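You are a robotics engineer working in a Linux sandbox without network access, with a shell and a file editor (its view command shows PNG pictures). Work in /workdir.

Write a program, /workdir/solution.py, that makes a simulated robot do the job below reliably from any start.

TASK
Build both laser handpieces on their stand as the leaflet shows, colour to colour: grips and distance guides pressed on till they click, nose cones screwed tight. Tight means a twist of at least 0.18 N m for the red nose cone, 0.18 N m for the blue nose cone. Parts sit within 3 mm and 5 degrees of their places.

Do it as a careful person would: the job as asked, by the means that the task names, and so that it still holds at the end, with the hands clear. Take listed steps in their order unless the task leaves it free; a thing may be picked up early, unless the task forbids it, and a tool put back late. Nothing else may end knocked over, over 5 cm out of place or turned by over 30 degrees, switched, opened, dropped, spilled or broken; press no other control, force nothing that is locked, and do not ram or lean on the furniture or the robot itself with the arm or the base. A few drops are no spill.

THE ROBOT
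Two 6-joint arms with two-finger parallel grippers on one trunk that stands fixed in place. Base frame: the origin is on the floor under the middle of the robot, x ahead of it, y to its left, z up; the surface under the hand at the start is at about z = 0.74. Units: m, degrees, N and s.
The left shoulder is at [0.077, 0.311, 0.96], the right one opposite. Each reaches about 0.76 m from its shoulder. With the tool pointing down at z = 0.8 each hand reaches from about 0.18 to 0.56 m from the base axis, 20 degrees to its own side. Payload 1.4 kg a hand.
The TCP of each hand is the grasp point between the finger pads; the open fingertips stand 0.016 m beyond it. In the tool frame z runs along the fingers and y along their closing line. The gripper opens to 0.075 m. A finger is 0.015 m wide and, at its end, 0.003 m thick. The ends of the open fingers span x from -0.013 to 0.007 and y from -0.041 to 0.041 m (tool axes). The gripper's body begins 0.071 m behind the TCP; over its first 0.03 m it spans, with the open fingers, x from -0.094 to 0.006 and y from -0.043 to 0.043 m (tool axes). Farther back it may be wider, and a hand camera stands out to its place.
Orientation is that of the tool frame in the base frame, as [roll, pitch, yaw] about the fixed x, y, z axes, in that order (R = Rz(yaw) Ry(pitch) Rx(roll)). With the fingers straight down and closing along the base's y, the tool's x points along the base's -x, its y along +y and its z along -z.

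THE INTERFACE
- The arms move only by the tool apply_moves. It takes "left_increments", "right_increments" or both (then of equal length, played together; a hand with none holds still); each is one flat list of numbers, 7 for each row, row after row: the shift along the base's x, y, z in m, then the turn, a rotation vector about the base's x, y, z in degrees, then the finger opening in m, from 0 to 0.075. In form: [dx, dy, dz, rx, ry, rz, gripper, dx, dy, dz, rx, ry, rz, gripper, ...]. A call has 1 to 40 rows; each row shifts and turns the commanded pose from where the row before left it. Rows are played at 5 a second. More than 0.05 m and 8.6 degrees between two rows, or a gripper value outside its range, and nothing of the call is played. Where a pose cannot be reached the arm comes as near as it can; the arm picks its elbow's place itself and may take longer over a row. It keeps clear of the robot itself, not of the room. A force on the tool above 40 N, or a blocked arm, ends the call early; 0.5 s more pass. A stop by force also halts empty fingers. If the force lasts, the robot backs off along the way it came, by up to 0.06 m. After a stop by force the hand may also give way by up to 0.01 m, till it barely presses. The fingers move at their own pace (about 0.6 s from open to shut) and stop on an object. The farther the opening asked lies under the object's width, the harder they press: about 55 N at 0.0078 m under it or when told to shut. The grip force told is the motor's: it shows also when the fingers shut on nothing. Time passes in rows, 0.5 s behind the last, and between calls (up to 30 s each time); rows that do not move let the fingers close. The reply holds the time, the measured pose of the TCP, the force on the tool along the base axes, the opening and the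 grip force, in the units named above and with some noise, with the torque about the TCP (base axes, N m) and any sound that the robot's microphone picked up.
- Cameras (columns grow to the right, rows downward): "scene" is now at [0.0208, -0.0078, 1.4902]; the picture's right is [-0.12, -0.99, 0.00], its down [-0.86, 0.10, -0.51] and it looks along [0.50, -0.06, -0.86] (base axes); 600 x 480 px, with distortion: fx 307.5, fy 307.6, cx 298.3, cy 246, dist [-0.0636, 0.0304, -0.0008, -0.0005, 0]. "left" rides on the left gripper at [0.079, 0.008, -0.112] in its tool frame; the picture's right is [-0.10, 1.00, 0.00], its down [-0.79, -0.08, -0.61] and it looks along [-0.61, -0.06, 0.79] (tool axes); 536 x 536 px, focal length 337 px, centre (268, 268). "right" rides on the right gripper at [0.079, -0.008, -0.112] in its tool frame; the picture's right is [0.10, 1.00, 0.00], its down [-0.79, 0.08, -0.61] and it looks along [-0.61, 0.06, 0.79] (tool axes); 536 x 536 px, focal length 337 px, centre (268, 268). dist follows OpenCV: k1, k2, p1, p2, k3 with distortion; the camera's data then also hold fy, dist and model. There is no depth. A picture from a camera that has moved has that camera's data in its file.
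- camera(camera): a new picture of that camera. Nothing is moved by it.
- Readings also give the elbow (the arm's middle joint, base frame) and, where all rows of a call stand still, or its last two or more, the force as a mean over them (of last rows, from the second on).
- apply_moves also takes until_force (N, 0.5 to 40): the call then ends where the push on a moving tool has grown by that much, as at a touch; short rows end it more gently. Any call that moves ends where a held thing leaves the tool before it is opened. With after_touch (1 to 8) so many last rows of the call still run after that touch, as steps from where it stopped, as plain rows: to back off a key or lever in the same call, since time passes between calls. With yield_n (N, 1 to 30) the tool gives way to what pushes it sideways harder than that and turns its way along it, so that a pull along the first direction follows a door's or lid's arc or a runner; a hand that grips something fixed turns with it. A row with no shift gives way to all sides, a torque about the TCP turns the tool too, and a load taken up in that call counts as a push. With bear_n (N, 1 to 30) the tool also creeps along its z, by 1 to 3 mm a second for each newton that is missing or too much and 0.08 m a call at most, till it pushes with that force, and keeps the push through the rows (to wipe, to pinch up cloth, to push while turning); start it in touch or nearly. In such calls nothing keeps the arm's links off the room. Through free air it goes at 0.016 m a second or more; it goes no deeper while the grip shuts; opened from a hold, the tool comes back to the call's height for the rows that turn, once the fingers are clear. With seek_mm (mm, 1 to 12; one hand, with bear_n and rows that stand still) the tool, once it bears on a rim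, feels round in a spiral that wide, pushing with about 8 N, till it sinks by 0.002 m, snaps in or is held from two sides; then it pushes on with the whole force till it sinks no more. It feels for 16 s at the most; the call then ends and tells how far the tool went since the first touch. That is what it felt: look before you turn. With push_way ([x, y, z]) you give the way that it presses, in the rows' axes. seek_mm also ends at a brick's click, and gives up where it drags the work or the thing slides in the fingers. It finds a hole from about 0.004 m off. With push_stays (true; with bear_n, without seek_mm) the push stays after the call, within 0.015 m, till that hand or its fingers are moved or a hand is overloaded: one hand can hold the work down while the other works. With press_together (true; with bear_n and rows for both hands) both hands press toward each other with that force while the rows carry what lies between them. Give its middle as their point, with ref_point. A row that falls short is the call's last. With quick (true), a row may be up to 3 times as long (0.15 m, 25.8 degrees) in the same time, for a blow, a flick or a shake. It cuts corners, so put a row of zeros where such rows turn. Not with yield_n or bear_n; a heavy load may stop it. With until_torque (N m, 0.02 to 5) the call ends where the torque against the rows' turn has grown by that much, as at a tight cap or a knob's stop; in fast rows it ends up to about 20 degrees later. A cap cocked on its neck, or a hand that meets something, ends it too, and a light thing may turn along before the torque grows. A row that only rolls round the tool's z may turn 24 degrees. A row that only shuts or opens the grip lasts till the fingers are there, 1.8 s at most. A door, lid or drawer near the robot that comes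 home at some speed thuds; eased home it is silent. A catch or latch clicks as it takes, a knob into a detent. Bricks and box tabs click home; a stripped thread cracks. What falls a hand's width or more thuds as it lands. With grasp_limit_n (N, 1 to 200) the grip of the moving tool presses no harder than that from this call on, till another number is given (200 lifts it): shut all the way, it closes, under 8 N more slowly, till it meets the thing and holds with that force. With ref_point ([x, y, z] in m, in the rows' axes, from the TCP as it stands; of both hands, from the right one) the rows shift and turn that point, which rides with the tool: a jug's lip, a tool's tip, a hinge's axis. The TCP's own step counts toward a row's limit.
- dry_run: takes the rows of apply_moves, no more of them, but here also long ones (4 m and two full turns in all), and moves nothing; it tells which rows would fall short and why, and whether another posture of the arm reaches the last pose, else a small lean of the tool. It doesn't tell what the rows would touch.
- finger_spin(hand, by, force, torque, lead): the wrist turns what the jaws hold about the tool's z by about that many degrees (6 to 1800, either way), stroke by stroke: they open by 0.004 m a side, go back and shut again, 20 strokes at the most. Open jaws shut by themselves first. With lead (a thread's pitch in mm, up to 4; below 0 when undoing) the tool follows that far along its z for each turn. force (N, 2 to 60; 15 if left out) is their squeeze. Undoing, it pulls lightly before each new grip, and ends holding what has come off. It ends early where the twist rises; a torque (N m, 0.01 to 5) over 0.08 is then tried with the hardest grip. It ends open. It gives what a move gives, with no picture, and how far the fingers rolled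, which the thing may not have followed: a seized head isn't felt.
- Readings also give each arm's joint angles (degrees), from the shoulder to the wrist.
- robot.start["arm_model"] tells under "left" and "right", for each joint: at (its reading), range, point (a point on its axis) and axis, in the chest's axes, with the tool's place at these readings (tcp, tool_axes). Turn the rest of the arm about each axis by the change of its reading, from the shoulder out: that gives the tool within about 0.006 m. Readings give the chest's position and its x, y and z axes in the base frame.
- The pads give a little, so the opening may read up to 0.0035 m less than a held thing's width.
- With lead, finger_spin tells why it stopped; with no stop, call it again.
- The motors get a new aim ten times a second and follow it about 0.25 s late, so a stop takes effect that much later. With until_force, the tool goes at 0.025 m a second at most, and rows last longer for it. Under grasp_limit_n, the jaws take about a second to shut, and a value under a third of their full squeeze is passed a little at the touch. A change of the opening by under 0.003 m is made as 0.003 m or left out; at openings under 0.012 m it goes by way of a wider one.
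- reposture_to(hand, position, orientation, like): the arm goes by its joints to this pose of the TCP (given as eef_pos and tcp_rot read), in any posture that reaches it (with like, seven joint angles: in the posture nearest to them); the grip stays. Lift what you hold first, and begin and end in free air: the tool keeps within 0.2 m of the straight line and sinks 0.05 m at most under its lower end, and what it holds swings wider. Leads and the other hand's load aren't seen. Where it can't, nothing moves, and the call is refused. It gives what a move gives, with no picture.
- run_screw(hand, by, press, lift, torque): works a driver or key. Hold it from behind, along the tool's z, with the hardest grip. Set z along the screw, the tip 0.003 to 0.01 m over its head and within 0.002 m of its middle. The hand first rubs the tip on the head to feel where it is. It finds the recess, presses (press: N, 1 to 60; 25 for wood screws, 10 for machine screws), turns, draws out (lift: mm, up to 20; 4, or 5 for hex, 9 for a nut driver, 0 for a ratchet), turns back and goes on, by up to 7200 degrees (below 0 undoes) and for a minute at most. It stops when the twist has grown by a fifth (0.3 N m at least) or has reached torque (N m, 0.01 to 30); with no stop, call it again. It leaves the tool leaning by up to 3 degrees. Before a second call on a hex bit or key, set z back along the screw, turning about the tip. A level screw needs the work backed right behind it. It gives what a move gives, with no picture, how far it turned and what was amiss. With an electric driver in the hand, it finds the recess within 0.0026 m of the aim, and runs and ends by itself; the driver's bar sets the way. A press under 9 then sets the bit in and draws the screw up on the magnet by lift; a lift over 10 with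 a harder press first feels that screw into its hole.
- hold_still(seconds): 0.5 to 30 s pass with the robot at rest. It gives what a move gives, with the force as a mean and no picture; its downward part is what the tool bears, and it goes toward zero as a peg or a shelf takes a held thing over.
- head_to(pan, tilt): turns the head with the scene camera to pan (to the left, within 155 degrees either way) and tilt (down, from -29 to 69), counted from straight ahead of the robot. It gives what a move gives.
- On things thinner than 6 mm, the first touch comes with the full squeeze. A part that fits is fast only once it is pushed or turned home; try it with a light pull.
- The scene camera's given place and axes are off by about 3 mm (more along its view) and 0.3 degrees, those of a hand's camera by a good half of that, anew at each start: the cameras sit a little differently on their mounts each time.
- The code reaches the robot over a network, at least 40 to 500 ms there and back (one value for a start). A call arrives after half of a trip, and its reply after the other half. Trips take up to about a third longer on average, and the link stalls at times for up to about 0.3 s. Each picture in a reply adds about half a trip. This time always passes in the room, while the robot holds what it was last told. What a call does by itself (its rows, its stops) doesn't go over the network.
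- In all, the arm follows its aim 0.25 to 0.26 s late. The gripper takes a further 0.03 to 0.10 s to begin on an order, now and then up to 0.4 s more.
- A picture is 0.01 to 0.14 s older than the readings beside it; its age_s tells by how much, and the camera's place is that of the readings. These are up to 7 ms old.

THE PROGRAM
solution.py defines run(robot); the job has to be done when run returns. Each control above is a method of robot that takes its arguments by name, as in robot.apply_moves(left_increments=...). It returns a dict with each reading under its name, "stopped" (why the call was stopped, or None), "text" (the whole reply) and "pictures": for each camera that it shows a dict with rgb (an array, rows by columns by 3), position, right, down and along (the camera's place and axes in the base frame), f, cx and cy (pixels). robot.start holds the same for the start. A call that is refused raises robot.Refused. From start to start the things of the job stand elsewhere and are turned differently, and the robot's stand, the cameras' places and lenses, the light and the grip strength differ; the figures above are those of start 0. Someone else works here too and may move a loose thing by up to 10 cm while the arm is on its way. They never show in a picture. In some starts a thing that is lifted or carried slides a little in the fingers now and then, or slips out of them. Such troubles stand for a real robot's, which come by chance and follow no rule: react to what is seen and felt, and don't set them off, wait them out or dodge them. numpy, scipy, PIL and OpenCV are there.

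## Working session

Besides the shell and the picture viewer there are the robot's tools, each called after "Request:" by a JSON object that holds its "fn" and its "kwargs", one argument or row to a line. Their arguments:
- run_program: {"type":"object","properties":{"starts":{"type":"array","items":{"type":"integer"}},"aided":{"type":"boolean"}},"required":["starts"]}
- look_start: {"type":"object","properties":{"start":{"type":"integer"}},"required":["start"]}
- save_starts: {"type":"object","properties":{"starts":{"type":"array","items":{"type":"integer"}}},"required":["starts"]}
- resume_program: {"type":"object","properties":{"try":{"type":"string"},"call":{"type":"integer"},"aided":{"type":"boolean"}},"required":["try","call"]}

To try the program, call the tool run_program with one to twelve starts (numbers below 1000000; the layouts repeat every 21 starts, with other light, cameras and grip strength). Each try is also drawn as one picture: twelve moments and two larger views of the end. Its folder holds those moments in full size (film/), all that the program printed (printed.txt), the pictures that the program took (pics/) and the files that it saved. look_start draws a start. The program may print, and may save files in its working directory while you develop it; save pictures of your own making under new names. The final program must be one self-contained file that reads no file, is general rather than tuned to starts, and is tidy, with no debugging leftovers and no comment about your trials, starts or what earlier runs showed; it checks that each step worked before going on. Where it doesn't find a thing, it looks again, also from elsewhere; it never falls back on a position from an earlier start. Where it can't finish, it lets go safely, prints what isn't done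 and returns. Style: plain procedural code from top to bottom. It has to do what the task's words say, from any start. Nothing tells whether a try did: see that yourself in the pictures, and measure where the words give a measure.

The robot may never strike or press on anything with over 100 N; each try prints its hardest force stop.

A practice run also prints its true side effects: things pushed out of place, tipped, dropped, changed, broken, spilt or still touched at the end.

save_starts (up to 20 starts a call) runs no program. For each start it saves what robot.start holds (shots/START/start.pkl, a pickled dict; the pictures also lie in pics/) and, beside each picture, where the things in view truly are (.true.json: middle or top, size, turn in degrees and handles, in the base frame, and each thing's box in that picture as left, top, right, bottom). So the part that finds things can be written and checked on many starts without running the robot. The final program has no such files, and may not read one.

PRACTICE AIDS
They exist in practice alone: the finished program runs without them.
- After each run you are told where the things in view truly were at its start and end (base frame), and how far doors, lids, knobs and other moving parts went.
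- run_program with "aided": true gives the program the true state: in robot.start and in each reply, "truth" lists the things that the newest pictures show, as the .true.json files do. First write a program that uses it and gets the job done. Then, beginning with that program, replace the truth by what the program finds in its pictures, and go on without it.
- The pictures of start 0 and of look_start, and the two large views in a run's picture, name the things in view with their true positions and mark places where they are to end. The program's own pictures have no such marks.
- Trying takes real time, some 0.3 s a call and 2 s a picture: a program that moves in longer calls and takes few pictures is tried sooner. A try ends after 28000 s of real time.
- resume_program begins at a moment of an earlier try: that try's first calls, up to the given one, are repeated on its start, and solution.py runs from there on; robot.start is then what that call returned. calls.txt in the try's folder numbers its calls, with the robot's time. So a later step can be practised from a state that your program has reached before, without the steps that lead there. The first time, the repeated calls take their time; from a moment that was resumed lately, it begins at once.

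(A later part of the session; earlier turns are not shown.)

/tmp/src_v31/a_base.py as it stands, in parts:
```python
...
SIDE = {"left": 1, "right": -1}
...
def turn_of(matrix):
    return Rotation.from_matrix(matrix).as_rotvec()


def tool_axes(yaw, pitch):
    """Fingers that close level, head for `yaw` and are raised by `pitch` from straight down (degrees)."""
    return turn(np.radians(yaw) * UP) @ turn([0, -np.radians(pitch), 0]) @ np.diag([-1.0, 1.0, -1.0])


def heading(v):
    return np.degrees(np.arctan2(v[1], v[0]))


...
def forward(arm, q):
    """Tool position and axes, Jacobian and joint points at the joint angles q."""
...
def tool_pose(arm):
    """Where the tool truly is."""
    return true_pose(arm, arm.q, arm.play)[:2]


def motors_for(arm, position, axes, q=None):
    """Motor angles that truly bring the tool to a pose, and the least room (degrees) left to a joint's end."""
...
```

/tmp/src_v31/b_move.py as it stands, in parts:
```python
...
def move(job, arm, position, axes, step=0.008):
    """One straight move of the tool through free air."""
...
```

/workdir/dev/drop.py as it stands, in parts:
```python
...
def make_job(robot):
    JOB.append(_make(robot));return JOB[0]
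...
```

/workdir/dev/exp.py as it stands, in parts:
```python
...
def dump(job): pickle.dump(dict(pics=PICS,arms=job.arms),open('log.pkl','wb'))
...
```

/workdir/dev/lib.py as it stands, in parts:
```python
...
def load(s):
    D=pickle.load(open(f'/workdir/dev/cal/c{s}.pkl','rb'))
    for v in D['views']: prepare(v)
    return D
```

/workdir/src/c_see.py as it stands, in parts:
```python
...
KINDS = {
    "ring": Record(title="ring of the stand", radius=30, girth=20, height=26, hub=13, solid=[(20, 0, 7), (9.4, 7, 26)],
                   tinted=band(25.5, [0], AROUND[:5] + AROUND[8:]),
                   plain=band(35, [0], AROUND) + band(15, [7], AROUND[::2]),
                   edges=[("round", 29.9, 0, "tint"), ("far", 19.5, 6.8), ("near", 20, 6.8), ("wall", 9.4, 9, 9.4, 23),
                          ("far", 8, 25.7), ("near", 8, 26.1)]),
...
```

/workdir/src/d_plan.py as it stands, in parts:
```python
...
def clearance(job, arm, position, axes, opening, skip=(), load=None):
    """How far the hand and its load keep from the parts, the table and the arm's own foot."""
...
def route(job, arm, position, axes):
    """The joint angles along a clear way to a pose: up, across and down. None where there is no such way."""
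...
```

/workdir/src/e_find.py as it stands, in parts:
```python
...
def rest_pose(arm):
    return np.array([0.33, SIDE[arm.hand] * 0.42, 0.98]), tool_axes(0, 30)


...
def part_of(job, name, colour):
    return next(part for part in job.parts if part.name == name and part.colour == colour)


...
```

```bash
cd /workdir && cat dev/build.py dev/full.py dev/drop.py; cat /tmp/ed.py; cat /tmp/sum.py; cat /tmp/rt.py; ls; ls runs 2>/dev/null | tail -5
```

```text
import sys,glob,base64,zlib
ck=base64.b64encode(zlib.compress(open(sys.argv[2],'rb').read())).decode() if len(sys.argv)>2 else ''
s=''.join(open(f).read() for f in sorted(glob.glob('/workdir/src/[a-y]_*.py')))+f'\nCK={ck!r}\n'+open('/workdir/dev/exp.py').read()+open(sys.argv[1]).read()
open('/workdir/solution.py','w').write(s);compile(s,'s','exec')
_run,_mount,_make=run,mount,make_job
JOB=[]
def make_job(robot):
    JOB.append(_make(robot));return JOB[0]
def mount(job,part,base):
    save(job,'before_'+part.name+base.colour);return _mount(job,part,base)
def run(robot):
    try: _run(Spy(robot))
    finally:
        dump(JOB[0]);print(' '*2500)
_run,_mount,_make=run,mount,make_job
JOB=[]
def make_job(robot):
    JOB.append(_make(robot));return JOB[0]
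def mount(job,part,base):
    save(job,'before_'+part.name+base.colour);return _mount(job,part,base)
def run(robot):
    try: _run(Spy(robot))
    finally:
        dump(JOB[0]);print(' '*2500)
_insert=insert
DONE=set()
def insert(job,arm,base,yaw,pitch):
    part=arm.held;rng=np.random.default_rng(int(abs(part.last[0])*1e6))
    if id(part) not in DONE:
        DONE.add(id(part))
        if rng.random()<0.55:
            axes=upright(arm,yaw,pitch);way=route(job,arm,base.foot+(FITS[part.name].rim+28)*MM*UP-axes@part.own,axes)
            follow(job,arm,way[:max(1,int(len(way)*rng.random()*0.8))])
            note('DROP',tool_pose(arm)[0]*1000);set_grip(job,arm,arm.width+0.008);send(job,arm,[arm.command],rest=5);return False
    return _insert(job,arm,base,yaw,pitch)
_find=find
def find(job,views,part,anyhow=False):
    ok=_find(job,views,part,anyhow)
    if anyhow: note('   true',ok,[(t['centre'],t['yaw'],t['tilt']) for n,t in job.robot.T.items() if part.kind.title in n and (part.colour in n or part.name=='tip')])
    return ok
def sub(p,*pairs):
    s=open(p).read()
    for a,b in pairs:
        assert s.count(a)==1,(p,a,s.count(a));s=s.replace(a,b)
    open(p,'w').write(s)
def redef(p,name,new):
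    """replaces the top-level def `name`"""
    import re
    s=open(p).read();m=re.search(r'^def %s\(.*?(?=\n\n\n|\n*\Z)'%name,s,re.S|re.M);assert m,name
    open(p,'w').write(s[:m.start()]+new.strip('\n')+s[m.end():])
import sys,glob,re
for d in sorted(glob.glob(f'/workdir/runs/{sys.argv[1]}_start*')):
    L=open(d+'/printed.txt').read().split('\n');out=[];cur=''
    for l in L:
        l=re.sub(' +',' ',l).strip()
        if l.startswith('====='): cur=l[6:];n=0
        if l.startswith('plan'):
            n+=1
            if n>1: out.append(f'{cur}: replan{n}')
        if l.startswith(('DROP','too wide','true','put down','Not done','Both','The ','Trace','righting')) or (l.startswith('find') and cur): out.append(f'{cur}: {l[:90]}')
        if l.startswith('#') and 'torque grew' not in l and 'stops so far' not in l and not l.endswith('heard: snap'): out.append(f'{cur}: {l[:110]}')
    print(d[-12:]);print('   '+'\n   '.join(out[:int(sys.argv[2]) if len(sys.argv)>2 else 14]))
exec(open('/workdir/dev/lib.py').read());exec(open('/workdir/dev/lay.py').read())
def note(*a): pass
rng=np.random.default_rng(int(sys.argv[1]));import collections;C=collections.Counter()
for k in range(40):
    s=rng.integers(21);job=layout(s);job.taken=[p.foot for p in job.parts]
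    for p in job.parts: p.mounted=p.name=='ring';p.along=0;p.higher=0;p.tried=[]
    name=list(FITS)[k%5];part=next(p for p in job.parts if p.name==name);ring=part_of(job,'ring',['red','blue'][k%2])
    for n in list(FITS)[:k%5]:
        for c,p in zip(('red','blue'),[p for p in job.parts if p.name==n]): p.colour=c;p.foot=seat_of(p,part_of(job,FITS[n].base,c))
    while True:
        c=part.foot+rng.random()*(ring.foot-part.foot)+rng.normal(0,0.03,3);c[2]=0.742
        if min(np.linalg.norm((c-p.foot)[:2])-p.kind.girth*MM for p in job.parts if p is not part)>part.kind.height*MM/2+0.01: break
    dip=np.radians(16*(name=='cone'));part.axis=np.cos(dip)*level(rng.random()*360)-np.sin(dip)*UP
    if name=='focus' and k%3==0: part.axis=-UP
    part.foot=c-part.kind.hub*MM*part.axis;part.foot[2]=0.742+underside(part.kind,part.axis)
    log=[];t0=time.time()
    for it in range(5):
        how=plan_righting(job,part)
        if how is None: log.append('NONE');break
        arm,axes=how;pos=grip_point(part,axes,wide(part,0.008))-axes@PAD
        part.own=axes.T@(part.foot-pos);part.own[1]=0;part.own_axis=unit(axes.T@part.axis*[1,0,1]);arm.held=part;part.tried=[]
        p2,a2=resting_pose(job,arm);ax=a2@part.own_axis;tilt=np.degrees(np.arccos(ax[2]));arm.held=None
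        log.append('%s roll%d pitch%d -> %s tilt %d'%(arm.hand[0],np.degrees(np.arcsin(axes[2,1])),np.degrees(np.arcsin(-axes[2,0])),p2[:2].round(2),tilt))
        part.foot=p2+a2@part.own
        if tilt<steady(part.kind):
            part.axis=UP;part.foot[2]=0.74;h=plan(job,part,part_of(job,FITS[name].base,ring.colour));log.append('UP' if h else 'NOPLAN');break
        part.axis=np.cos(dip)*level(heading(ax))-np.sin(dip)*UP;part.foot[2]=0.74+underside(part.kind,part.axis)
    C[log[-1],len(log)]+=1
    print(s,name,c[:2],'%.0fs'%(time.time()-t0),' | '.join(log))
print(C)
dev
pics
runs
shots
solution.py
src
start0
033_start129
033_start130
033_start131
033_start132
033_start133
```

```bash
cd /workdir && cat dev/exp.py dev/lib.py dev/lay.py; python3 /tmp/sum.py 033 60
```

```text
import pickle,time,base64,zlib,copy
np.set_printoptions(precision=2,suppress=True,linewidth=220)
class Spy:
    def __init__(s,robot,n=0): s.r=robot;s.n=n;s.start=robot.start;s.Refused=robot.Refused;s.T={}
    def __getattr__(s,k):
        f=getattr(s.r,k)
        def g(**o):
            r=f(**o);s.n+=1
            for t in r.get('truth',[]): s.T[t['name']+(str(int(t['centre'][2]>0.8)) if t['name']=='tip lens' else '')]=t
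            ex=[x for x in r['text'].split('\n') if not x.startswith(('left_','right_','time','chest','head','left joints','right joints','truth'))] if k!='camera' else []
            if ex: print('   #%d'%s.n,' | '.join(ex)[:300])
            return r
        return g
PICS=[]
_look=look
def look(job,arm):
    v=_look(job,arm);w=copy.copy(v);w.soft=w.tint=w.hidden=None;w.call=job.robot.n;w.tag=getattr(job,'tag','');w.held=copy.copy(arm.held);w.parts=[(p.name,p.colour,p.foot) for p in job.parts];w.T=copy.deepcopy(job.robot.T);PICS.append(w);return v
def save(job,name):
    r=job.robot;job.robot=None;rep=job.reply;job.reply={k:v for k,v in rep.items() if k not in('pictures','truth')}
    pickle.dump((r.n,job),open(f'ck_{name}.pkl','wb'));job.robot=r;print('checkpoint',name,r.n)
def dump(job): pickle.dump(dict(pics=PICS,arms=job.arms),open('log.pkl','wb'))
def begin(robot):
    if CK:
        n,job=pickle.loads(zlib.decompress(base64.b64decode(CK)));job.robot=Spy(robot,n)
        for p in job.parts: p.kind=KINDS[p.name]
        return job
    job=make_job(Spy(robot))
    views=[v for h in HANDS for v in survey(job,job.arms[h])]
    calibrate(job.arms,views)
    for p in job.parts: find(job,views,p)
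    job.taken=[p.foot for p in placed(job)]
    job.table=np.median([p.foot[2] for p in placed(job) if not p.mounted])-0.004;note('table',job.table*1000)
    for w,v in zip(PICS,views): w.eye,w.axes,w.tool,w.tool_axes=v.eye,v.axes,v.tool,v.tool_axes
    save(job,'found')
    return job
def state(job,a,own=None,goal=None,tag=''):
    p,r=tool_pose(a);rep=job.reply;h=a.hand;F=tool_axes(heading(p-a.points[0]),0)@np.diag([-1,1,-1])
    e='' if own is None else F.T@(p+r@own-goal)*1000
    tilt='' if a.held is None else np.degrees(F.T@(r@a.held.own_axis))[:2].round(1)
    print(' ',tag,'e',e,'t',tilt,'F',(F.T@rep[h+'_contact_force']).round(1),'w %.1f'%(a.width*1000))
def note(*a): print(*['%.2f'%x if isinstance(x,(float,np.floating)) else x for x in a])
def tru(job,p):
    n={'grip':'%s handpiece grip','cone':'%s nose cone','focus':'%s focus lens','guide':'%s distance guide'}
    t=job.robot.T.get('tip lens1' if p.name=='tip' else n[p.name]%p.colour)
    return t and (t['centre'][:2],t['yaw'],t['tilt'],t['foot_top_z'])
import pickle,time,sys,glob,json
exec(''.join(open(f).read() for f in sorted(glob.glob('/workdir/src/[a-y]_*.py'))))
def note(*a): print(*a)
np.set_printoptions(precision=2,suppress=True,linewidth=220)
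if 'hand_mask' not in globals():
  def hand_mask(view):
    m=np.zeros(view.rgb.shape[:2],np.uint8)
    pts=np.array([(25,385),(180,220),(192,230),(192,420),(275,420),(275,375),(368,372),(352,205),(536,360),(536,536),(90,536)])
    if view.hand=='right': pts[:,0]=536-pts[:,0]
    a=np.array([(0,420),(25,385),(180,222),(192,230),(192,420),(275,420),(275,375),(372,372),(352,205),(536,360),(536,536),(0,536)])
    if view.hand=='right': a[:,0]=536-a[:,0]
    cv2.fillPoly(m,[a],1); return m>0
def rect(view,foot,rmax=24,h0=-6,h1=60,k=10,axis=UP):
    w=unit(np.cross(axis,view.eye-foot))
    r,h=np.meshgrid(np.arange(-rmax,rmax,1/k),np.arange(h1,h0,-1/k))
    px=project(view,foot+MM*(r[...,None]*w+h[...,None]*axis)).astype(np.float32)
    im=cv2.remap(view.rgb,px,None,cv2.INTER_CUBIC)
    im=np.uint8(255*(im/255.)**0.7)[...,::-1].copy()
    for x in range(-20,21,5):
        for y in range(0,h1,5): cv2.circle(im,(int((x+rmax)*k),int((h1-y)*k)),2 if x%10==0 and y%10==0 else 1,(0,255,0),-1)
    for y in range(0,h1,10): cv2.putText(im,str(y),(0,int((h1-y)*k)),0,0.4,(0,255,255))
    return im
def overlay(view,edges,colour,foot,axis=UP,size=130,k=3,mid=0.02):
    c=project(view,foot+mid*axis)
    M=np.array([[-k,0,k*(c[0]+size/2)],[0,-k,k*(c[1]+size/2)]])
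    im=cv2.warpAffine(view.rgb[...,::-1],M,(size*k,size*k),flags=cv2.INTER_CUBIC)
    im=np.uint8(255*(im/255.)**0.8)
    pts,n,off,cl,num=edge_offsets(view,edges,colour,foot,axis,2.0)
    for p,nn,o,w in zip(project(view,pts),n,off,cl):
        q=M@np.r_[p,1];cv2.circle(im,tuple((q*16).round().astype(int)),16,(0,255,0) if w>0.4 and abs(o)<1 else (255,0,255),-1,cv2.LINE_AA,4)
    return im
def sheet(ims,name='/tmp/m.png',c=4):
    h=max(i.shape[0] for i in ims);w=max(i.shape[1] for i in ims)
    ims=[np.pad(i,((0,h-i.shape[0]),(0,w-i.shape[1]),(0,0))) for i in ims]
    c=min(c,len(ims))
    while len(ims)%c: ims.append(ims[0]*0)
    cv2.imwrite(name,np.vstack([np.hstack(ims[i:i+c]) for i in range(0,len(ims),c)]))
NAMES={'grip':'%s handpiece grip','cone':'%s nose cone','focus':'%s focus lens','guide':'%s distance guide'}
def true_feet(T):
    out={}
    for k,n in NAMES.items():
        for c in('red','blue'):
            if n%c in T: t=T[n%c];out[k,c]=np.r_[t['centre'][:2],t['foot_top_z'][0]]
    for n in('tip lens','tip lens2'):
        if n in T: out[n,'gold']=np.r_[T[n]['centre'][:2],T[n]['foot_top_z'][0]]
    t=T['handpiece stand']
    for c,k in(('blue',1),('red',-1)): out['ring',c]=np.r_[t['centre'][:2],0.758]+k*0.058*level(t['yaw'])
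    return out
def load(s):
    D=pickle.load(open(f'/workdir/dev/cal/c{s}.pkl','rb'))
    for v in D['views']: prepare(v)
    return D
def layout(s):
    S=pickle.load(open(f'/workdir/shots/{s}/start.pkl','rb'));T={}
    for s2 in (s,s+21,s+42):
        for f in sorted(glob.glob(f'/workdir/shots/{s2}/**/*.true.json',recursive=True),key=lambda f:'scene' not in f):
            j=json.load(open(f));j=j if isinstance(j,list) else j.get('things',j)
            for t in j:
                n=t['name']
                if n=='tip lens' and n in T and np.linalg.norm(np.subtract(T[n]['centre'],t['centre']))>0.02: n+='2'
                T.setdefault(n,t)
    job=Record(arms={h:make_arm(S,h) for h in HANDS},parts=[],T=T,table=0.74,taken=[])
    for (n,c),f in true_feet(T).items():
        n='tip' if n.startswith('tip') else n
        job.parts.append(Record(name=n,kind=KINDS[n],colour=c,foot=f,axis=UP))
    return job
033_start128
   grip red: DROP [532.57 167.61 836.95]
   grip red: put down [301.05 23.23 808.29] [-0.01 0.01 1. ]
   grip red: find grip red [300.49 23.32 741.86] [0. 0. 1.] 0.88 592.22
   grip red: true True [([0.305, 0.025, 0.788], -126.0, 0)]
   grip red: replan2
   focus red: DROP [426.69 -94.08 873.73]
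   focus red: #188 heard: thud
   focus red: find focus red [ 299.69 -131.32 743.53] [0. 0. 1.] 0.99 139.00
   focus red: true True [([0.305, -0.131, 0.753], -75.0, 0)]
   focus red: replan2
   cone blue: DROP [487.42 137.4 866.17]
   cone blue: true False [([0.222, 0.079, 0.759], 105.0, 106)]
   cone blue: true False [([0.222, 0.079, 0.759], 105.0, 106)]
   cone blue: true False [([0.222, 0.079, 0.759], 105.0, 106)]
   cone blue: true False [([0.222, 0.079, 0.759], 105.0, 106)]
   cone blue: true False [([0.222, 0.079, 0.759], 105.0, 106)]
   cone blue: true False [([0.222, 0.079, 0.759], 105.0, 106)]
   cone blue: true False [([0.222, 0.079, 0.759], 105.0, 106)]
   cone blue: true False [([0.222, 0.079, 0.759], 105.0, 106)]
   cone blue: true False [([0.222, 0.079, 0.759], 105.0, 106)]
   cone blue: The blue nose cone can't be found.
   cone blue: Not done: the nose cone of the red handpiece.
   cone blue: Not done: the nose cone of the blue handpiece.
   cone blue: Not done: the tip lens of the red handpiece.
   cone blue: Not done: the tip lens of the blue handpiece.
   cone blue: Not done: the distance guide of the red handpiece.
   cone blue: Not done: the distance guide of the blue handpiece.
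033_start129
   grip blue: DROP [486.59 120.08 904.64]
   grip blue: find grip blue [495.93 105.29 756.62] [ 0.98 0.18 -0.01] 0.68 484.65
   grip blue: true True [([0.548, 0.116, 0.758], -80.0, 90)]
   grip blue: righting 4.12
   grip blue: put down [333.39 -14.83 767.43] [ 0.65 -0.76 0.01]
   grip blue: find grip blue [299.57 26.44 757.53] [ 0.63 -0.77 0.02] 0.77 529.40
   grip blue: true True [([0.335, -0.009, 0.758], -140.0, 90)]
   grip blue: righting 0.03
   grip blue: put down [284.83 21.05 796.12] [0.02 0.03 1. ]
   grip blue: true False [([0.29, 0.023, 0.788], -25.0, 0)]
   grip blue: The blue grip can't be found.
   grip blue: Not done: the grip of the red handpiece.
   grip blue: Not done: the grip of the blue handpiece.
   grip blue: Not done: the focus lens of the red handpiece.
   grip blue: Not done: the focus lens of the blue handpiece.
   grip blue: Not done: the nose cone of the red handpiece.
   grip blue: Not done: the nose cone of the blue handpiece.
   grip blue: Not done: the tip lens of the red handpiece.
   grip blue: Not done: the tip lens of the blue handpiece.
   grip blue: Not done: the distance guide of the red handpiece.
   grip blue: Not done: the distance guide of the blue handpiece.
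033_start130
   grip red: DROP [546.48 146.61 854.81]
   grip red: put down [300.78 23.39 807.03] [-0.01 0.01 1. ]
   grip red: find grip red [295.28 32.84 757.9 ] [ 0.66 -0.75 0.01] 0.82 566.90
   grip red: true True [([0.328, -0.003, 0.758], -138.0, 90)]
   grip red: righting 0.10
   grip red: #77 stopped in row 5 (right hand): the held thing left the tool; the commanded pose is now the measured one
   grip red: put down [286.09 23.21 797.41] [0.04 0.07 1. ]
   grip red: find grip red [309.42 39.56 759.98] [ 0.64 -0.77 0. ] 0.73 532.79
   grip red: true True [([0.342, 0.004, 0.757], -140.0, 90)]
   grip red: righting 0.32
   grip red: put down [257.84 -18.59 772.03] [-0.57 -0.82 0.09]
   grip red: #109 right hand out of reach, approached as far as the arm can: row 1 (row 1: the arm would meet the robot's b
   grip red: find grip red [289.99 26.95 757.68] [-0.57 -0.82 0. ] 0.84 566.47
   grip red: true True [([0.262, -0.013, 0.758], 145.0, 90)]
   grip red: righting 0.05
   grip red: #123 left hand out of reach, approached as far as the arm can: row 13 (row 13: the arm would meet the robot's 
   grip red: righting 1.71
   grip red: put down [287.83 -24.76 796.47] [ 0.05 -0.07 1. ]
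   grip red: find grip red [288.42 -22.16 739.72] [0. 0. 1.] 0.83 559.24
   grip red: true True [([0.288, -0.022, 0.788], 159.0, 0)]
   grip red: replan2
   grip blue: DROP [559.39 297.95 839.67]
   grip blue: put down [301.43 22.44 804.86] [-0. 0.01 1. ]
   grip blue: find grip blue [300.75 23.72 742.16] [0. 0. 1.] 0.82 550.08
   grip blue: true True [([0.302, 0.025, 0.788], -142.0, 0)]
   grip blue: replan2
   cone red: DROP [479.01 297.41 829.67]
   cone red: find cone red [471.88 288.87 746.03] [0. 0. 1.] 0.76 348.48
   cone red: true True [([0.472, 0.29, 0.77], -117.0, 0)]
   cone red: replan2
   tip gold: DROP [ 518.68 -198.76 844.14]
   tip gold: find tip gold [ 533.78 -199.8 745.26] [0. 0. 1.] 0.70 167.45
   tip gold: true True [([0.534, -0.2, 0.752], -87.0, 0), ([0.525, -0.197, 0.827], -84.0, 2)]
   tip gold: replan2
   guide blue: DROP [ 571.36 -181.02 800.92]
   guide blue: find guide blue [ 569.76 -169.14 760.58] [ 0.9 -0.44 0.02] 0.64 239.82
   guide blue: true True [([0.593, -0.18, 0.76], -115.0, 90)]
   guide blue: righting 3.72
   guide blue: put down [311.32 -10.95 772.57] [0.66 0.75 0.01]
   guide blue: find guide blue [328.46 -16.32 756.48] [0.69 0.73 0.01] 0.78 292.03
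   guide blue: true True [([0.346, 0.003, 0.756], -43.0, 90)]
   guide blue: righting 0.39
   guide blue: put down [286.76 24. 763.76] [0.15 0.22 0.96]
   guide blue: find guide blue [290.55 16.59 742.58] [0. 0. 1.] 0.61 215.55
   guide blue: true True [([0.292, 0.018, 0.767], -24.0, 0)]
   guide blue: replan2
   guide blue: Both handpieces are built.
033_start131
   grip blue: DROP [514.57 280.9 912.61]
   grip blue: #49 heard: thud
   grip blue: find grip blue [687.42 299.28 760.91] [-0.05 -1. 0.01] 0.65 448.24
   grip blue: true True [([0.686, 0.251, 0.758], -3.0, 90)]
   grip blue: righting 4.91
   grip blue: put down [283.89 -20.31 803.03] [ 0.04 -0.07 1. ]
   grip blue: find grip blue [284.57 -21.53 742.81] [0. 0. 1.] 0.68 458.10
   grip blue: true True [([0.285, -0.02, 0.788], 18.0, 0)]
   grip blue: replan2
   focus red: DROP [432.63 -53.45 846.49]
   focus red: find focus red [385.05 -26.73 753.6 ] [-0.86 0.51 0.06] 0.80 314.92
   focus red: true True [([0.375, -0.02, 0.751], -123.0, 90)]
   focus red: righting 0.00
   focus red: put down [347.13 -32.46 763.95] [0.01 0.01 1. ]
   focus red: find focus red [351.84 -28.28 743.61] [0. 0. 1.] 0.93 391.35
   focus red: true True [([0.352, -0.027, 0.753], 164.0, 0)]
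   focus red: replan2
   cone blue: find cone blue [552.86 355.26 748.55] [0. 0. 1.] 0.73 333.66
   cone blue: true True [([0.554, 0.356, 0.77], -86.0, 0)]
   cone blue: replan2
   cone red: DROP [459.98 340.85 835.58]
   cone red: find cone red [412.6 336.27 768.44] [-0.96 -0.08 -0.25] 0.71 324.84
   cone red: true True [([0.389, 0.335, 0.759], -82.0, 106)]
   cone red: righting 4.04
   cone red: put down [261.71 12.24 774.73] [-0.57 0.82 0.01]
   cone red: find cone red [267.17 11.39 768.09] [-0.6 0.76 -0.27] 0.73 333.46
   cone red: true True [([0.252, 0.032, 0.759], -141.0, 106)]
   cone red: righting 0.44
   cone red: righting 2.13
   cone red: righting 2.13
   cone red: put down [350.35 -29.34 770.04] [0.23 0.21 0.95]
   cone red: find cone red [343.62 -29.65 742.93] [0. 0. 1.] 0.67 305.48
   cone red: true True [([0.344, -0.029, 0.766], 135.0, 0)]
   cone red: replan2
   tip gold: DROP [ 499.25 -143.06 808.14]
   tip gold: find tip gold [ 495. -142.69 747.63] [0. 0. 1.] 0.74 197.27
   tip gold: true True [([0.495, -0.143, 0.752], -85.0, 0), ([0.487, 0.18, 0.906], -60.0, 0)]
   tip gold: replan2
   guide blue: DROP [543.74 -64.45 816.51]
   guide blue: find guide blue [515.39 -75.96 764.18] [-1. -0.04 -0.01] 0.67 237.08
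   guide blue: true True [([0.489, -0.077, 0.76], -89.0, 90)]
   guide blue: righting 0.16
   guide blue: put down [226.46 -0.86 764.83] [-0.07 0.13 0.99]
   guide blue: true False [([0.223, 0.006, 0.767], 179.0, 0)]
   guide blue: true False [([0.223, 0.006, 0.767], 179.0, 0)]
   guide blue: find guide blue [222.89 4.52 743.1 ] [0. 0. 1.] 0.47 166.84
   guide blue: true True [([0.223, 0.006, 0.767], 179.0, 0)]
   guide blue: replan2
   guide blue: replan3
   guide blue: replan4
   guide blue: replan5
   guide blue: replan6
   guide blue: replan7
   guide blue: replan8
   guide blue: replan9
   guide blue: replan10
   guide blue: replan11
   guide blue: replan12
   guide blue: replan13
   guide blue: replan14
033_start132
   grip blue: DROP [499.53 42.33 913.38]
   grip blue: find grip blue [492.76 92.5 782.86] [-0.15 0.96 -0.22] 0.69 356.65
   grip blue: true True [([0.48, 0.14, 0.769], 169.0, 103)]
   grip blue: righting 5.05
   grip blue: put down [275.26 52.38 772.13] [-0.66 0.75 -0.02]
   grip blue: find grip blue [308.74 22.98 760.76] [-0.67 0.74 0.01] 0.87 585.90
   grip blue: true True [([0.271, 0.059, 0.758], -138.0, 90)]
   grip blue: righting 0.04
   grip blue: #90 right hand out of reach, approached as far as the arm can: row 13 (row 13: the arm would meet the robot's 
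   grip blue: righting 1.71
   grip blue: find cone blue [413.3 172.15 747.26] [0. 0. 1.] 0.78 357.63
   grip blue: true True [([0.408, 0.172, 0.77], -127.0, 0)]
   grip blue: righting 1.88
   grip blue: put down [291.27 28.84 804.75] [0.11 0.14 0.98]
   grip blue: find grip blue [285.51 21.46 743.06] [0. 0. 1.] 0.86 574.76
   grip blue: true True [([0.28, 0.021, 0.788], -137.0, 0)]
   grip blue: replan2
   focus red: find focus red [ 463.65 -241.26 749.65] [0. 0. 1.] 0.94 399.00
   focus red: true True [([0.46, -0.241, 0.757], -90.0, 0)]
   focus red: replan2
   focus blue: DROP [ 434.63 -338.99 804.52]
   focus blue: find focus blue [ 435.87 -337.99 749.68] [0. 0. 1.] 0.96 406.78
   focus blue: true True [([0.432, -0.338, 0.757], -89.0, 0)]
   focus blue: replan2
   cone blue: DROP [422.5 73.62 865.34]
   cone blue: true False [([0.357, 0.116, 0.767], -114.0, 176)]
   cone blue: true False [([0.357, 0.116, 0.767], -114.0, 176)]
   cone blue: find cone blue [364.21 117.57 747.69] [0. 0. 1.] 0.46 211.58
   cone blue: true True [([0.357, 0.116, 0.767], -114.0, 176)]
   cone blue: replan2
   cone blue: true False [([0.355, 0.117, 0.766], -111.0, 180)]
   cone blue: find cone blue [363.78 113.85 747.19] [0. 0. 1.] 0.45 208.24
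   cone blue: true True [([0.355, 0.117, 0.766], -111.0, 180)]
   cone blue: replan3
   cone blue: true False [([0.355, 0.117, 0.766], -111.0, 180)]
   cone blue: true False [([0.355, 0.117, 0.766], -111.0, 180)]
   cone blue: true False [([0.355, 0.117, 0.766], -111.0, 180)]
   cone blue: true False [([0.355, 0.117, 0.766], -111.0, 180)]
   cone blue: true False [([0.355, 0.117, 0.766], -111.0, 180)]
   cone blue: true False [([0.355, 0.117, 0.766], -111.0, 180)]
   cone blue: true False [([0.355, 0.117, 0.766], -111.0, 180)]
   cone blue: true False [([0.355, 0.117, 0.766], -111.0, 180)]
   cone blue: true False [([0.355, 0.117, 0.766], -111.0, 180)]
   cone blue: The blue nose cone can't be found.
   cone blue: Not done: the nose cone of the red handpiece.
   cone blue: Not done: the nose cone of the blue handpiece.
   cone blue: Not done: the tip lens of the red handpiece.
   cone blue: Not done: the tip lens of the blue handpiece.
   cone blue: Not done: the distance guide of the red handpiece.
   cone blue: Not done: the distance guide of the blue handpiece.
033_start133
   grip blue: DROP [492.93 100.58 891.19]
   grip blue: find grip blue [465.27 97.46 759.96] [-1. -0.03 0.01] 0.78 436.62
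   grip blue: true True [([0.42, 0.102, 0.758], -87.0, 90)]
   grip blue: righting 0.31
   grip blue: put down [259.04 14.83 773.17] [-0.57 0.81 0.1 ]
   grip blue: #110 left hand out of reach, approached as far as the arm can: row 7 (row 7: the arm would meet the robot's bo
   grip blue: #111 left hand out of reach, approached as far as the arm can: row 1 (row 1: the arm would meet the robot's bo
   grip blue: #112 left hand out of reach, approached as far as the arm can: row 1 (row 1: the arm would meet the robot's bo
   grip blue: #113 left hand out of reach, approached as far as the arm can: row 1 (row 1: the arm would meet the robot's bo
   grip blue: #114 left hand out of reach, approached as far as the arm can: row 1 (row 1: the arm would meet the robot's bo
   grip blue: true False [([0.267, 0.014, 0.758], -145.0, 90)]
   grip blue: #115 left hand out of reach, approached as far as the arm can: row 1 (row 1: the arm would meet the robot's bo
   grip blue: find grip blue [290.88 -30.41 760.17] [-0.57 0.82 0.01] 0.83 558.76
   grip blue: true True [([0.267, 0.014, 0.758], -145.0, 90)]
   grip blue: righting 0.04
   grip blue: #129 right hand out of reach, approached as far as the arm can: row 13 (row 13: the arm would meet the robot's
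   grip blue: righting 1.71
   grip blue: #132 right hand out of reach, approached as far as the arm can: row 14 (row 14: the arm would meet the robot's
   grip blue: righting 1.71
   grip blue: put down [288.38 24.15 800.61] [0.07 0.07 0.99]
   grip blue: find grip blue [286.07 22.72 741.9 ] [0. 0. 1.] 0.79 532.36
   grip blue: true True [([0.29, 0.028, 0.788], 111.0, 0)]
   grip blue: replan2
   focus blue: DROP [ 478.3 -286.88 807.03]
   focus blue: find focus blue [ 477.27 -286.67 747.28] [0. 0. 1.] 0.91 386.16
   focus blue: true True [([0.483, -0.281, 0.757], -91.0, 0)]
   focus blue: replan2
   focus blue: find focus blue [ 487.45 -198.91 747.83] [0. 0. 1.] 0.90 379.02
   focus blue: true True [([0.493, -0.193, 0.757], -84.0, 0)]
   focus blue: replan3
   cone blue: DROP [458.57 152.12 824.7 ]
   cone blue: true False [([0.252, 0.167, 0.759], 42.0, 106)]
   cone blue: true False [([0.252, 0.167, 0.759], 42.0, 106)]
   cone blue: true False [([0.252, 0.167, 0.759], 42.0, 106)]
   cone blue: find cone blue [723.72 -26.12 773.77] [ 0.59 0.7 -0.39] 0.62 118.61
   cone blue: true True [([0.252, 0.167, 0.759], 42.0, 106)]
   cone blue: righting 9.47
   cone blue: true False [([0.252, 0.167, 0.759], 42.0, 106)]
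   cone blue: true False [([0.252, 0.167, 0.759], 42.0, 106)]
   cone blue: true False [([0.252, 0.167, 0.759], 42.0, 106)]
   cone blue: The blue nose cone can't be found.
   cone blue: Not done: the nose cone of the blue handpiece.
   cone blue: Not done: the tip lens of the red handpiece.
   cone blue: Not done: the tip lens of the blue handpiece.
   cone blue: Not done: the distance guide of the red handpiece.
   cone blue: Not done: the distance guide of the blue handpiece.
```

```bash
cd /workdir && grep -h "out of reach" runs/03[23]_*/printed.txt | cut -c1-260 | sort | uniq | head -20; grep -rl "dry_run" dev/*.py; sed -n '/put down/,$p' runs/033_start129/printed.txt | tail -45 | cut -c1-160 | head -40
```

```text
   #109 right hand out of reach, approached as far as the arm can: row 1 (row 1: the arm would meet the robot's body; short by 0.01 m and 1.0 degrees)
   #110 left hand out of reach, approached as far as the arm can: row 7 (row 7: the arm would meet the robot's body; short by 0.003 m and 0.0 degrees)
   #111 left hand out of reach, approached as far as the arm can: row 1 (row 1: the arm would meet the robot's body; short by 0.004 m and 1.0 degrees)
   #112 left hand out of reach, approached as far as the arm can: row 1 (row 1: the arm would meet the robot's body; short by 0.006 m and 1.0 degrees)
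   #113 left hand out of reach, approached as far as the arm can: row 1 (row 1: the arm would meet the robot's body; short by 0.004 m and 1.0 degrees)
   #114 left hand out of reach, approached as far as the arm can: row 1 (row 1: the arm would meet the robot's body; short by 0.007 m and 1.0 degrees)
   #115 left hand out of reach, approached as far as the arm can: row 1 (row 1: the arm would meet the robot's body; short by 0.003 m and 1.0 degrees)
   #123 left hand out of reach, approached as far as the arm can: row 13 (row 13: the arm would meet the robot's body; short by 0.004 m and 2.0 degrees)
   #125 left hand out of reach, approached as far as the arm can: row 7 (row 7: the arm would meet the robot's body; short by 0.01 m and 3.0 degrees)
   #128 left hand out of reach, approached as far as the arm can: row 8 (row 8: the arm would meet the robot's body; short by 0.017 m and 5.0 degrees)
   #129 right hand out of reach, approached as far as the arm can: row 13 (row 13: the arm would meet the robot's body; short by 0.01 m and 6.0 degrees)
   #131 left hand out of reach, approached as far as the arm can: row 8 (row 8: the arm would meet the robot's body; short by 0.021 m and 6.0 degrees)
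   #132 right hand out of reach, approached as far as the arm can: row 14 (row 14: the arm would meet the robot's body; short by 0.005 m and 3.0 degrees)
   #134 left hand out of reach, approached as far as the arm can: row 7 (row 7: the arm would meet the robot's body; short by 0.018 m and 5.0 degrees)
   #137 left hand out of reach, approached as far as the arm can: row 6 (row 6: the arm would meet the robot's body; short by 0.008 m and 2.0 degrees)
   #140 left hand out of reach, approached as far as the arm can: row 7 (row 7: the arm would meet the robot's body; short by 0.02 m and 6.0 degrees)
   #143 left hand out of reach, approached as far as the arm can: row 8 (row 8: the arm would meet the robot's body; short by 0.02 m and 6.0 degrees)
   #146 left hand out of reach, approached as far as the arm can: row 7 (row 7: the arm would meet the robot's body; short by 0.018 m and 5.0 degrees)
   #149 left hand out of reach, approached as far as the arm can: row 7 (row 7: the arm would meet the robot's body; short by 0.012 m and 4.0 degrees)
   #152 left hand out of reach, approached as far as the arm can: row 7 (row 7: the arm would meet the robot's body; short by 0.013 m and 4.0 degrees)
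route 0.07
  press4 e [ 184.76 -221.28 -259.24] t [ 2.5 -0.1] F [2.5 0.6 3.1] w 33.8
  press2 e [ 184.94 -221.28 -258.95] t [ 2.4 -0.1] F [0.4 0.1 2. ] w 33.8
route -inf
route -inf
route -inf
route -inf
   true False [([0.29, 0.023, 0.788], -25.0, 0)]
route -inf
route -inf
route -inf
route -inf
route -inf
route -inf
route -inf
route -inf
route -inf
route -inf
route -inf
route -inf
route -inf
route -inf
route -inf
route -inf
route -inf
route -inf
route -inf
route -inf
route -inf
route -inf
route -inf
route -inf
The blue grip can't be found.
route -inf
Not done: the grip of the red handpiece.
Not done: the grip of the blue handpiece.
Not done: the focus lens of the red handpiece.
Not done: the focus lens of the blue handpiece.
Not done: the nose cone of the red handpiece.
Not done: the nose cone of the blue handpiece.
```

```bash
cd /workdir && cat > /tmp/esc.py <<'E'
exec(open('/workdir/dev/lib.py').read())
L=pickle.load(open('/workdir/runs/033_start129/log.pkl','rb'))
n,job=pickle.load(open('/workdir/runs/033_start129/ck_before_gripblue.pkl','rb'))
job.arms=L['arms']
for p in job.parts: p.kind=KINDS[p.name]
part_of(job,'grip','blue').foot=None
for h,a in job.arms.items():
    p,r=tool_pose(a);print(h,p,np.degrees(a.q),np.degrees(np.arcsin(-r[2,0])),clearance(job,a,p,r,a.width))
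    print(forward(a,a.q)[3], p+r@a.eye)
    print(route(job,a,*rest_pose(a)) is not None)
print(np.degrees(a.range))
E
python3 /tmp/esc.py
```

```text
left [0.33 0.42 0.98] [-28.46 -11.59 116.73  46.33  77.23 -26.21] 29.914856052680022 0.10527777592674378
[[0.06 0.3  0.92]
 [0.08 0.31 0.96]
 [0.03 0.28 1.22]
 [0.25 0.4  1.21]
 [0.31 0.44 1.17]
 [0.3  0.42 1.12]] [0.21 0.43 1.04]
route 0.12440056400399062
True
right [0.28 0.02 0.8 ] [ 55.21  23.66 151.16 -53.68  89.86  -0.94] 57.08213606324177 0.03834185662838907
[[ 0.06 -0.3   0.92]
 [ 0.07 -0.28  0.96]
 [ 0.13 -0.2   1.2 ]
 [ 0.18 -0.13  0.96]
 [ 0.23 -0.06  0.96]
 [ 0.23 -0.05  0.91]] [ 0.21 -0.1   0.79]
route -inf
False
[[-148.  173.]
 [ -88.  118.]
 [  25.  158.]
 [ -88.   88.]
 [   2.  178.]
 [-118.  118.]]
```

```bash
cd /workdir && cat > dev/dry.py <<'E'
def run(robot):
    job=make_job(robot);out=[];rng=np.random.default_rng(0)
    for arm in job.arms.values():
        move(job,arm,*rest_pose(arm),0.03)
    for arm in job.arms.values():
        move(job,arm,np.array([0.38,SIDE[arm.hand]*0.1,0.88]),tool_axes(-SIDE[arm.hand]*35,20),0.03)
        p0,r0=forward(arm,arm.command)[:2];n=0
        while n<450:
            spot=np.array([rng.uniform(0.16,0.38),SIDE[arm.hand]*rng.uniform(-0.15,0.45),rng.uniform(0.755,0.9)])
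            yaw=heading(spot-arm.points[0])+rng.choice([0,1])*rng.uniform(-50,50);pitch=rng.uniform(-36,72)
            axes=tool_axes(yaw,pitch);q,room=motors_for(arm,spot,axes,arm.home)
            if room<3: continue
            n+=1
            p1,r1=forward(arm,q)[:2]
            row=np.r_[p1-p0,np.degrees(turn_of(r1@r0.T)),0.06]
            try: t=robot.dry_run(**{arm.hand+'_increments':[float(x) for x in row]})['text']
            except robot.Refused as e: t='REF '+str(e)
            out.append((arm.hand,spot,yaw,pitch,q,t))
            if n<6: print(t)
        move(job,arm,*rest_pose(arm),0.03)
    pickle.dump((out,job.arms),open('dry.pkl','wb'))
E
python3 dev/build.py dev/dry.py
```

```text
(no output)
```

Request:
{"fn": "run_program", "kwargs": {
  "starts": [0],
  "aided": true
}}

```text
start 0: the program ran to its end; ended at 152 s after 906 calls; force stops 0; side effects: none; picture: runs/034_start0/film.png
truly, at the start (base frame, m): handpiece stand middle [0.516, 0.048, 0.762], turned 168.0 degrees; red focus lens middle [0.48, -0.195, 0.757], turned -90.0 degrees; tip lens middle [0.525, -0.215, 0.752], turned -90.0 degrees; blue focus lens middle [0.48, -0.285, 0.757], turned -90.0 degrees; tip lens middle [0.525, -0.265, 0.752], turned -90.0 degrees; red handpiece grip middle [0.565, 0.215, 0.792], turned -90.0 degrees; red nose cone middle [0.485, 0.305, 0.77], turned -90.0 degrees; red distance guide middle [0.57, -0.298, 0.771], turned -90.0 degrees; blue handpiece grip middle [0.565, 0.305, 0.792], turned -90.0 degrees; blue nose cone middle [0.485, 0.215, 0.77], turned -90.0 degrees; blue distance guide middle [0.57, -0.182, 0.771], turned -90.0 degrees; grip tray middle [0.525, 0.26, 0.747], turned -90.0 degrees; optics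 tray middle [0.525, -0.24, 0.747], turned -90.0 degrees
truly, at the end (base frame, m): handpiece stand middle [0.516, 0.048, 0.762], turned 168.0 degrees; red focus lens middle [0.48, -0.195, 0.757], turned -90.0 degrees; tip lens middle [0.525, -0.215, 0.752], turned -90.0 degrees; blue focus lens middle [0.48, -0.285, 0.757], turned -90.0 degrees; tip lens middle [0.525, -0.265, 0.752], turned -90.0 degrees; red handpiece grip middle [0.565, 0.215, 0.792], turned -90.0 degrees; red nose cone middle [0.485, 0.305, 0.77], turned -90.0 degrees; red distance guide middle [0.57, -0.298, 0.771], turned -90.0 degrees; blue handpiece grip middle [0.565, 0.305, 0.792], turned -90.0 degrees; blue nose cone middle [0.485, 0.215, 0.77], turned -90.0 degrees; blue distance guide middle [0.57, -0.182, 0.771], turned -90.0 degrees; optics tray middle [0.525, -0.24, 0.747], turned -90.0 degrees; grip tray middle [0.525, 0.26, 0.747], turned -90.0 degrees
every row is in reach
every row is in reach
every row is in reach
every row is in reach
left hand would fall short: row 1 (row 1: the arm would meet the robot's body; short by 0.014 m and 5.0 degrees; no clear posture reaches the last pose from here; it does with the tool turned by [2.0, 15.0, -2.0] degrees about the base axes)
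every row is in reach
every row is in reach
every row is in reach
right hand would fall short: row 1 (row 1: the arm would meet the robot's body; short by 0.032 m and 8.0 degrees; no clear posture reaches the last pose from here)
right hand would fall short: row 1 (row 1: the arm would meet the robot's body; short by 0.064 m and 25.0 degrees; no clear posture reaches the last pose from here)
```

```bash
cd /workdir && cat > /tmp/dry.py <<'E'
exec(open('/workdir/dev/lib.py').read())
out,arms=pickle.load(open('/workdir/runs/034_start0/dry.pkl','rb'))
import collections
print(collections.Counter(t[:70] for *_,t in out))
job=Record(arms=arms,parts=[],table=0.74)
rows=[]
for h,spot,yaw,pitch,q,t in out:
    a=arms[h];p,r,_,P=forward(a,q);bad='meet' in t;s=np.array([1,SIDE[h],1])
    rows.append((bad,spot*s,yaw*SIDE[h],pitch,np.degrees(q),P*s,(p+r@a.eye)*s,clearance(job,a,spot,tool_axes(yaw,pitch),0.06),t))
B=[r for r in rows if r[0]]
for r in sorted(B,key=lambda r:-r[7])[:60]: print(r[1],'%4.0f %4.0f'%r[2:4],'elb %.0f'%r[4][2],'eye',r[6],'cl %.3f'%r[7],r[8].split('short by')[1][:25])
pickle.dump(rows,open('/tmp/dryrows.pkl','wb'))
E
python3 /tmp/dry.py
```

```text
Counter({'every row is in reach': 740, 'right hand would fall short: row 1 (row 1: the arm would meet the robo': 89, 'left hand would fall short: row 1 (row 1: the arm would meet the robot': 71})
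[ 0.18 -0.05  0.87]  -26    3 elb 91 eye [ 0.11 -0.01  0.98] cl 0.149  0.007 m and 1.0 degrees;
[ 0.2  -0.11  0.87]  -81   -4 elb 47 eye [ 0.2  -0.04  0.98] cl 0.143  0.006 m and 1.0 degrees;
[ 0.2  -0.    0.86]  -65   14 elb 114 eye [0.16 0.09 0.95] cl 0.137  0.004 m and 1.0 degrees;
[0.18 0.04 0.86]  -66  -15 elb 97 eye [0.16 0.09 0.99] cl 0.134  0.028 m and 6.0 degrees;
[0.19 0.05 0.87]  -41  -26 elb 87 eye [0.18 0.07 1.01] cl 0.133  0.008 m and 2.0 degrees;
[0.19 0.04 0.86]  -62  -13 elb 96 eye [0.17 0.09 0.99] cl 0.131  0.014 m and 3.0 degrees;
[ 0.19 -0.12  0.85]  -73    3 elb 63 eye [ 0.17 -0.04  0.96] cl 0.127  0.03 m and 4.0 degrees; 
[ 0.17 -0.09  0.86]  -74   41 elb 127 eye [0.14 0.03 0.89] cl 0.123  0.047 m and 7.0 degrees;
[0.19 0.01 0.85] -110   -7 elb 100 eye [0.22 0.06 0.97] cl 0.123  0.026 m and 10.0 degrees
[ 0.2  -0.03  0.85]  -81   -3 elb 90 eye [0.19 0.05 0.96] cl 0.123  0.016 m and 4.0 degrees;
[ 0.2  -0.06  0.85]  -69   -8 elb 71 eye [0.18 0.   0.97] cl 0.120  0.01 m and 2.0 degrees; 
[ 0.2  -0.07  0.85]  -77   22 elb 110 eye [0.18 0.04 0.92] cl 0.120  0.016 m and 3.0 degrees;
[ 0.17 -0.14  0.85]  -76   33 elb 105 eye [ 0.15 -0.02  0.9 ] cl 0.118  0.053 m and 7.0 degrees;
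[ 0.18 -0.14  0.84] -108   -4 elb 45 eye [ 0.21 -0.07  0.96] cl 0.116  0.052 m and 12.0 degrees
[0.2  0.02 0.85]  -64   20 elb 126 eye [0.16 0.12 0.93] cl 0.114  0.009 m and 1.0 degrees;
[ 0.18 -0.05  0.83]  -71    0 elb 90 eye [0.16 0.03 0.95] cl 0.113  0.037 m and 6.0 degrees;
[ 0.2  -0.13  0.83]  -72   -0 elb 53 eye [ 0.18 -0.05  0.95] cl 0.113  0.02 m and 3.0 degrees; 
[ 0.2  -0.1   0.84]  -70   37 elb 120 eye [0.16 0.02 0.88] cl 0.108  0.018 m and 3.0 degrees;
[ 0.18 -0.11  0.84] -111   34 elb 111 eye [0.23 0.01 0.89] cl 0.107  0.051 m and 14.0 degrees
[ 0.17 -0.06  0.84]  -73   29 elb 122 eye [0.14 0.05 0.9 ] cl 0.107  0.05 m and 7.0 degrees; 
[0.19 0.12 0.85]  -45  -22 elb 110 eye [0.17 0.15 0.98] cl 0.101  0.007 m and 2.0 degrees;
[ 0.21 -0.12  0.83]  -70   14 elb 81 eye [ 0.18 -0.03  0.92] cl 0.101  0.012 m and 1.0 degrees;
[ 0.25 -0.01  0.84]  -25   44 elb 134 eye [0.13 0.04 0.87] cl 0.097  0.008 m and 1.0 degrees;
[0.18 0.   0.82]  -69   -3 elb 103 eye [0.15 0.07 0.93] cl 0.096  0.045 m and 8.0 degrees;
[ 0.17 -0.15  0.82]  -67    1 elb 48 eye [ 0.14 -0.08  0.93] cl 0.095  0.066 m and 7.0 degrees;
[ 0.17 -0.1   0.82]  -75   36 elb 123 eye [0.14 0.02 0.87] cl 0.093  0.067 m and 10.0 degrees
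[ 0.21 -0.14  0.83]  -34   46 elb 112 eye [ 0.1  -0.06  0.85] cl 0.093  0.058 m and 5.0 degrees;
[0.29 0.01 0.85]  -20   55 elb 143 eye [0.16 0.06 0.85] cl 0.092  0.027 m and 8.0 degrees;
[0.16 0.06 0.82] -114  -10 elb 117 eye [0.19 0.11 0.94] cl 0.091  0.064 m and 23.0 degrees
[0.19 0.44 0.85]   60  -31 elb 112 eye [0.18 0.43 0.99] cl 0.090  0.029 m and 8.0 degrees;
[ 0.18 -0.03  0.82]  -38   30 elb 127 eye [0.09 0.05 0.88] cl 0.090  0.037 m and 2.0 degrees;
[0.16 0.06 0.83] -112  -31 elb 99 eye [0.17 0.06 0.97] cl 0.089  0.064 m and 25.0 degrees
[0.19 0.12 0.87]  -98    8 elb 133 eye [0.21 0.21 0.97] cl 0.088  0.014 m and 5.0 degrees;
[0.18 0.11 0.85]  -58  -18 elb 114 eye [0.16 0.15 0.98] cl 0.088  0.027 m and 6.0 degrees;
[ 0.2  -0.02  0.82]  -66  -14 elb 78 eye [0.19 0.03 0.95] cl 0.088  0.012 m and 3.0 degrees;
[ 0.16 -0.01  0.85]  -71   26 elb 132 eye [0.13 0.11 0.91] cl 0.087  0.049 m and 8.0 degrees;
[ 0.19 -0.03  0.82]  -67  -15 elb 74 eye [0.18 0.01 0.95] cl 0.086  0.024 m and 5.0 degrees;
[ 0.17 -0.1   0.81]  -80   21 elb 106 eye [0.15 0.01 0.89] cl 0.085  0.075 m and 12.0 degrees
[ 0.23 -0.04  0.84]  -63   46 elb 141 eye [0.18 0.08 0.85] cl 0.084  0.006 m and 1.0 degrees;
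[ 0.16 -0.05  0.83]  -74   33 elb 130 eye [0.13 0.07 0.88] cl 0.083  0.06 m and 10.0 degrees;
[ 0.23 -0.09  0.81]  -67   40 elb 125 eye [0.18 0.03 0.85] cl 0.080  0.017 m and 3.0 degrees;
[0.16 0.05 0.88]  -68   10 elb 125 eye [0.13 0.15 0.97] cl 0.078  0.035 m and 6.0 degrees;
[ 0.18 -0.15  0.82]  -74   52 elb 127 eye [ 0.15 -0.02  0.83] cl 0.077  0.073 m and 11.0 degrees
[0.18 0.1  0.81]  -83   -1 elb 130 eye [0.18 0.18 0.92] cl 0.076  0.038 m and 9.0 degrees;
[0.17 0.18 0.83]  -81  -35 elb 122 eye [0.17 0.18 0.97] cl 0.072  0.051 m and 15.0 degrees
[0.18 0.04 0.81]  -66    8 elb 125 eye [0.14 0.13 0.91] cl 0.072  0.049 m and 8.0 degrees;
[0.16 0.01 0.8 ]  -93  -16 elb 95 eye [0.17 0.06 0.93] cl 0.071  0.066 m and 18.0 degrees
[0.21 0.06 0.79]  -96   -3 elb 119 eye [0.22 0.13 0.91] cl 0.070  0.024 m and 8.0 degrees;
[ 0.21 -0.08  0.8 ]  -68   24 elb 113 eye [0.17 0.03 0.87] cl 0.070  0.033 m and 4.0 degrees;
[ 0.19 -0.09  0.82]  -71   54 elb 141 eye [0.15 0.04 0.82] cl 0.068  0.065 m and 12.0 degrees
[0.18 0.17 0.87]   -9  -28 elb 121 eye [0.16 0.18 1.  ] cl 0.068  0.005 m and 1.0 degrees;
[ 0.21 -0.13  0.83] -101   60 elb 127 eye [ 0.24 -0.01  0.82] cl 0.068  0.012 m and 3.0 degrees;
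[0.21 0.42 0.84]   84  -18 elb 128 eye [0.19 0.38 0.97] cl 0.067  0.014 m and 4.0 degrees;
[0.18 0.12 0.85]  -56   -7 elb 123 eye [0.15 0.17 0.97] cl 0.066  0.021 m and 4.0 degrees;
[ 0.18 -0.02  0.79]  -70   11 elb 116 eye [0.15 0.08 0.88] cl 0.066  0.062 m and 9.0 degrees;
[ 0.18 -0.09  0.81]  -56   53 elb 140 eye [0.11 0.03 0.82] cl 0.066  0.103 m and 14.0 degrees
[ 0.26 -0.15  0.85]  -38   69 elb 126 eye [ 0.15 -0.06  0.82] cl 0.066  0.081 m and 14.0 degrees
[ 0.16 -0.05  0.8 ]  -53   38 elb 136 eye [0.09 0.05 0.84] cl 0.066  0.081 m and 7.0 degrees;
[0.18 0.12 0.8 ]  -21  -17 elb 123 eye [0.14 0.14 0.93] cl 0.065  0.008 m and 1.0 degrees;
[0.18 0.19 0.81]  -81  -27 elb 129 eye [0.18 0.21 0.94] cl 0.063  0.048 m and 13.0 degrees
```

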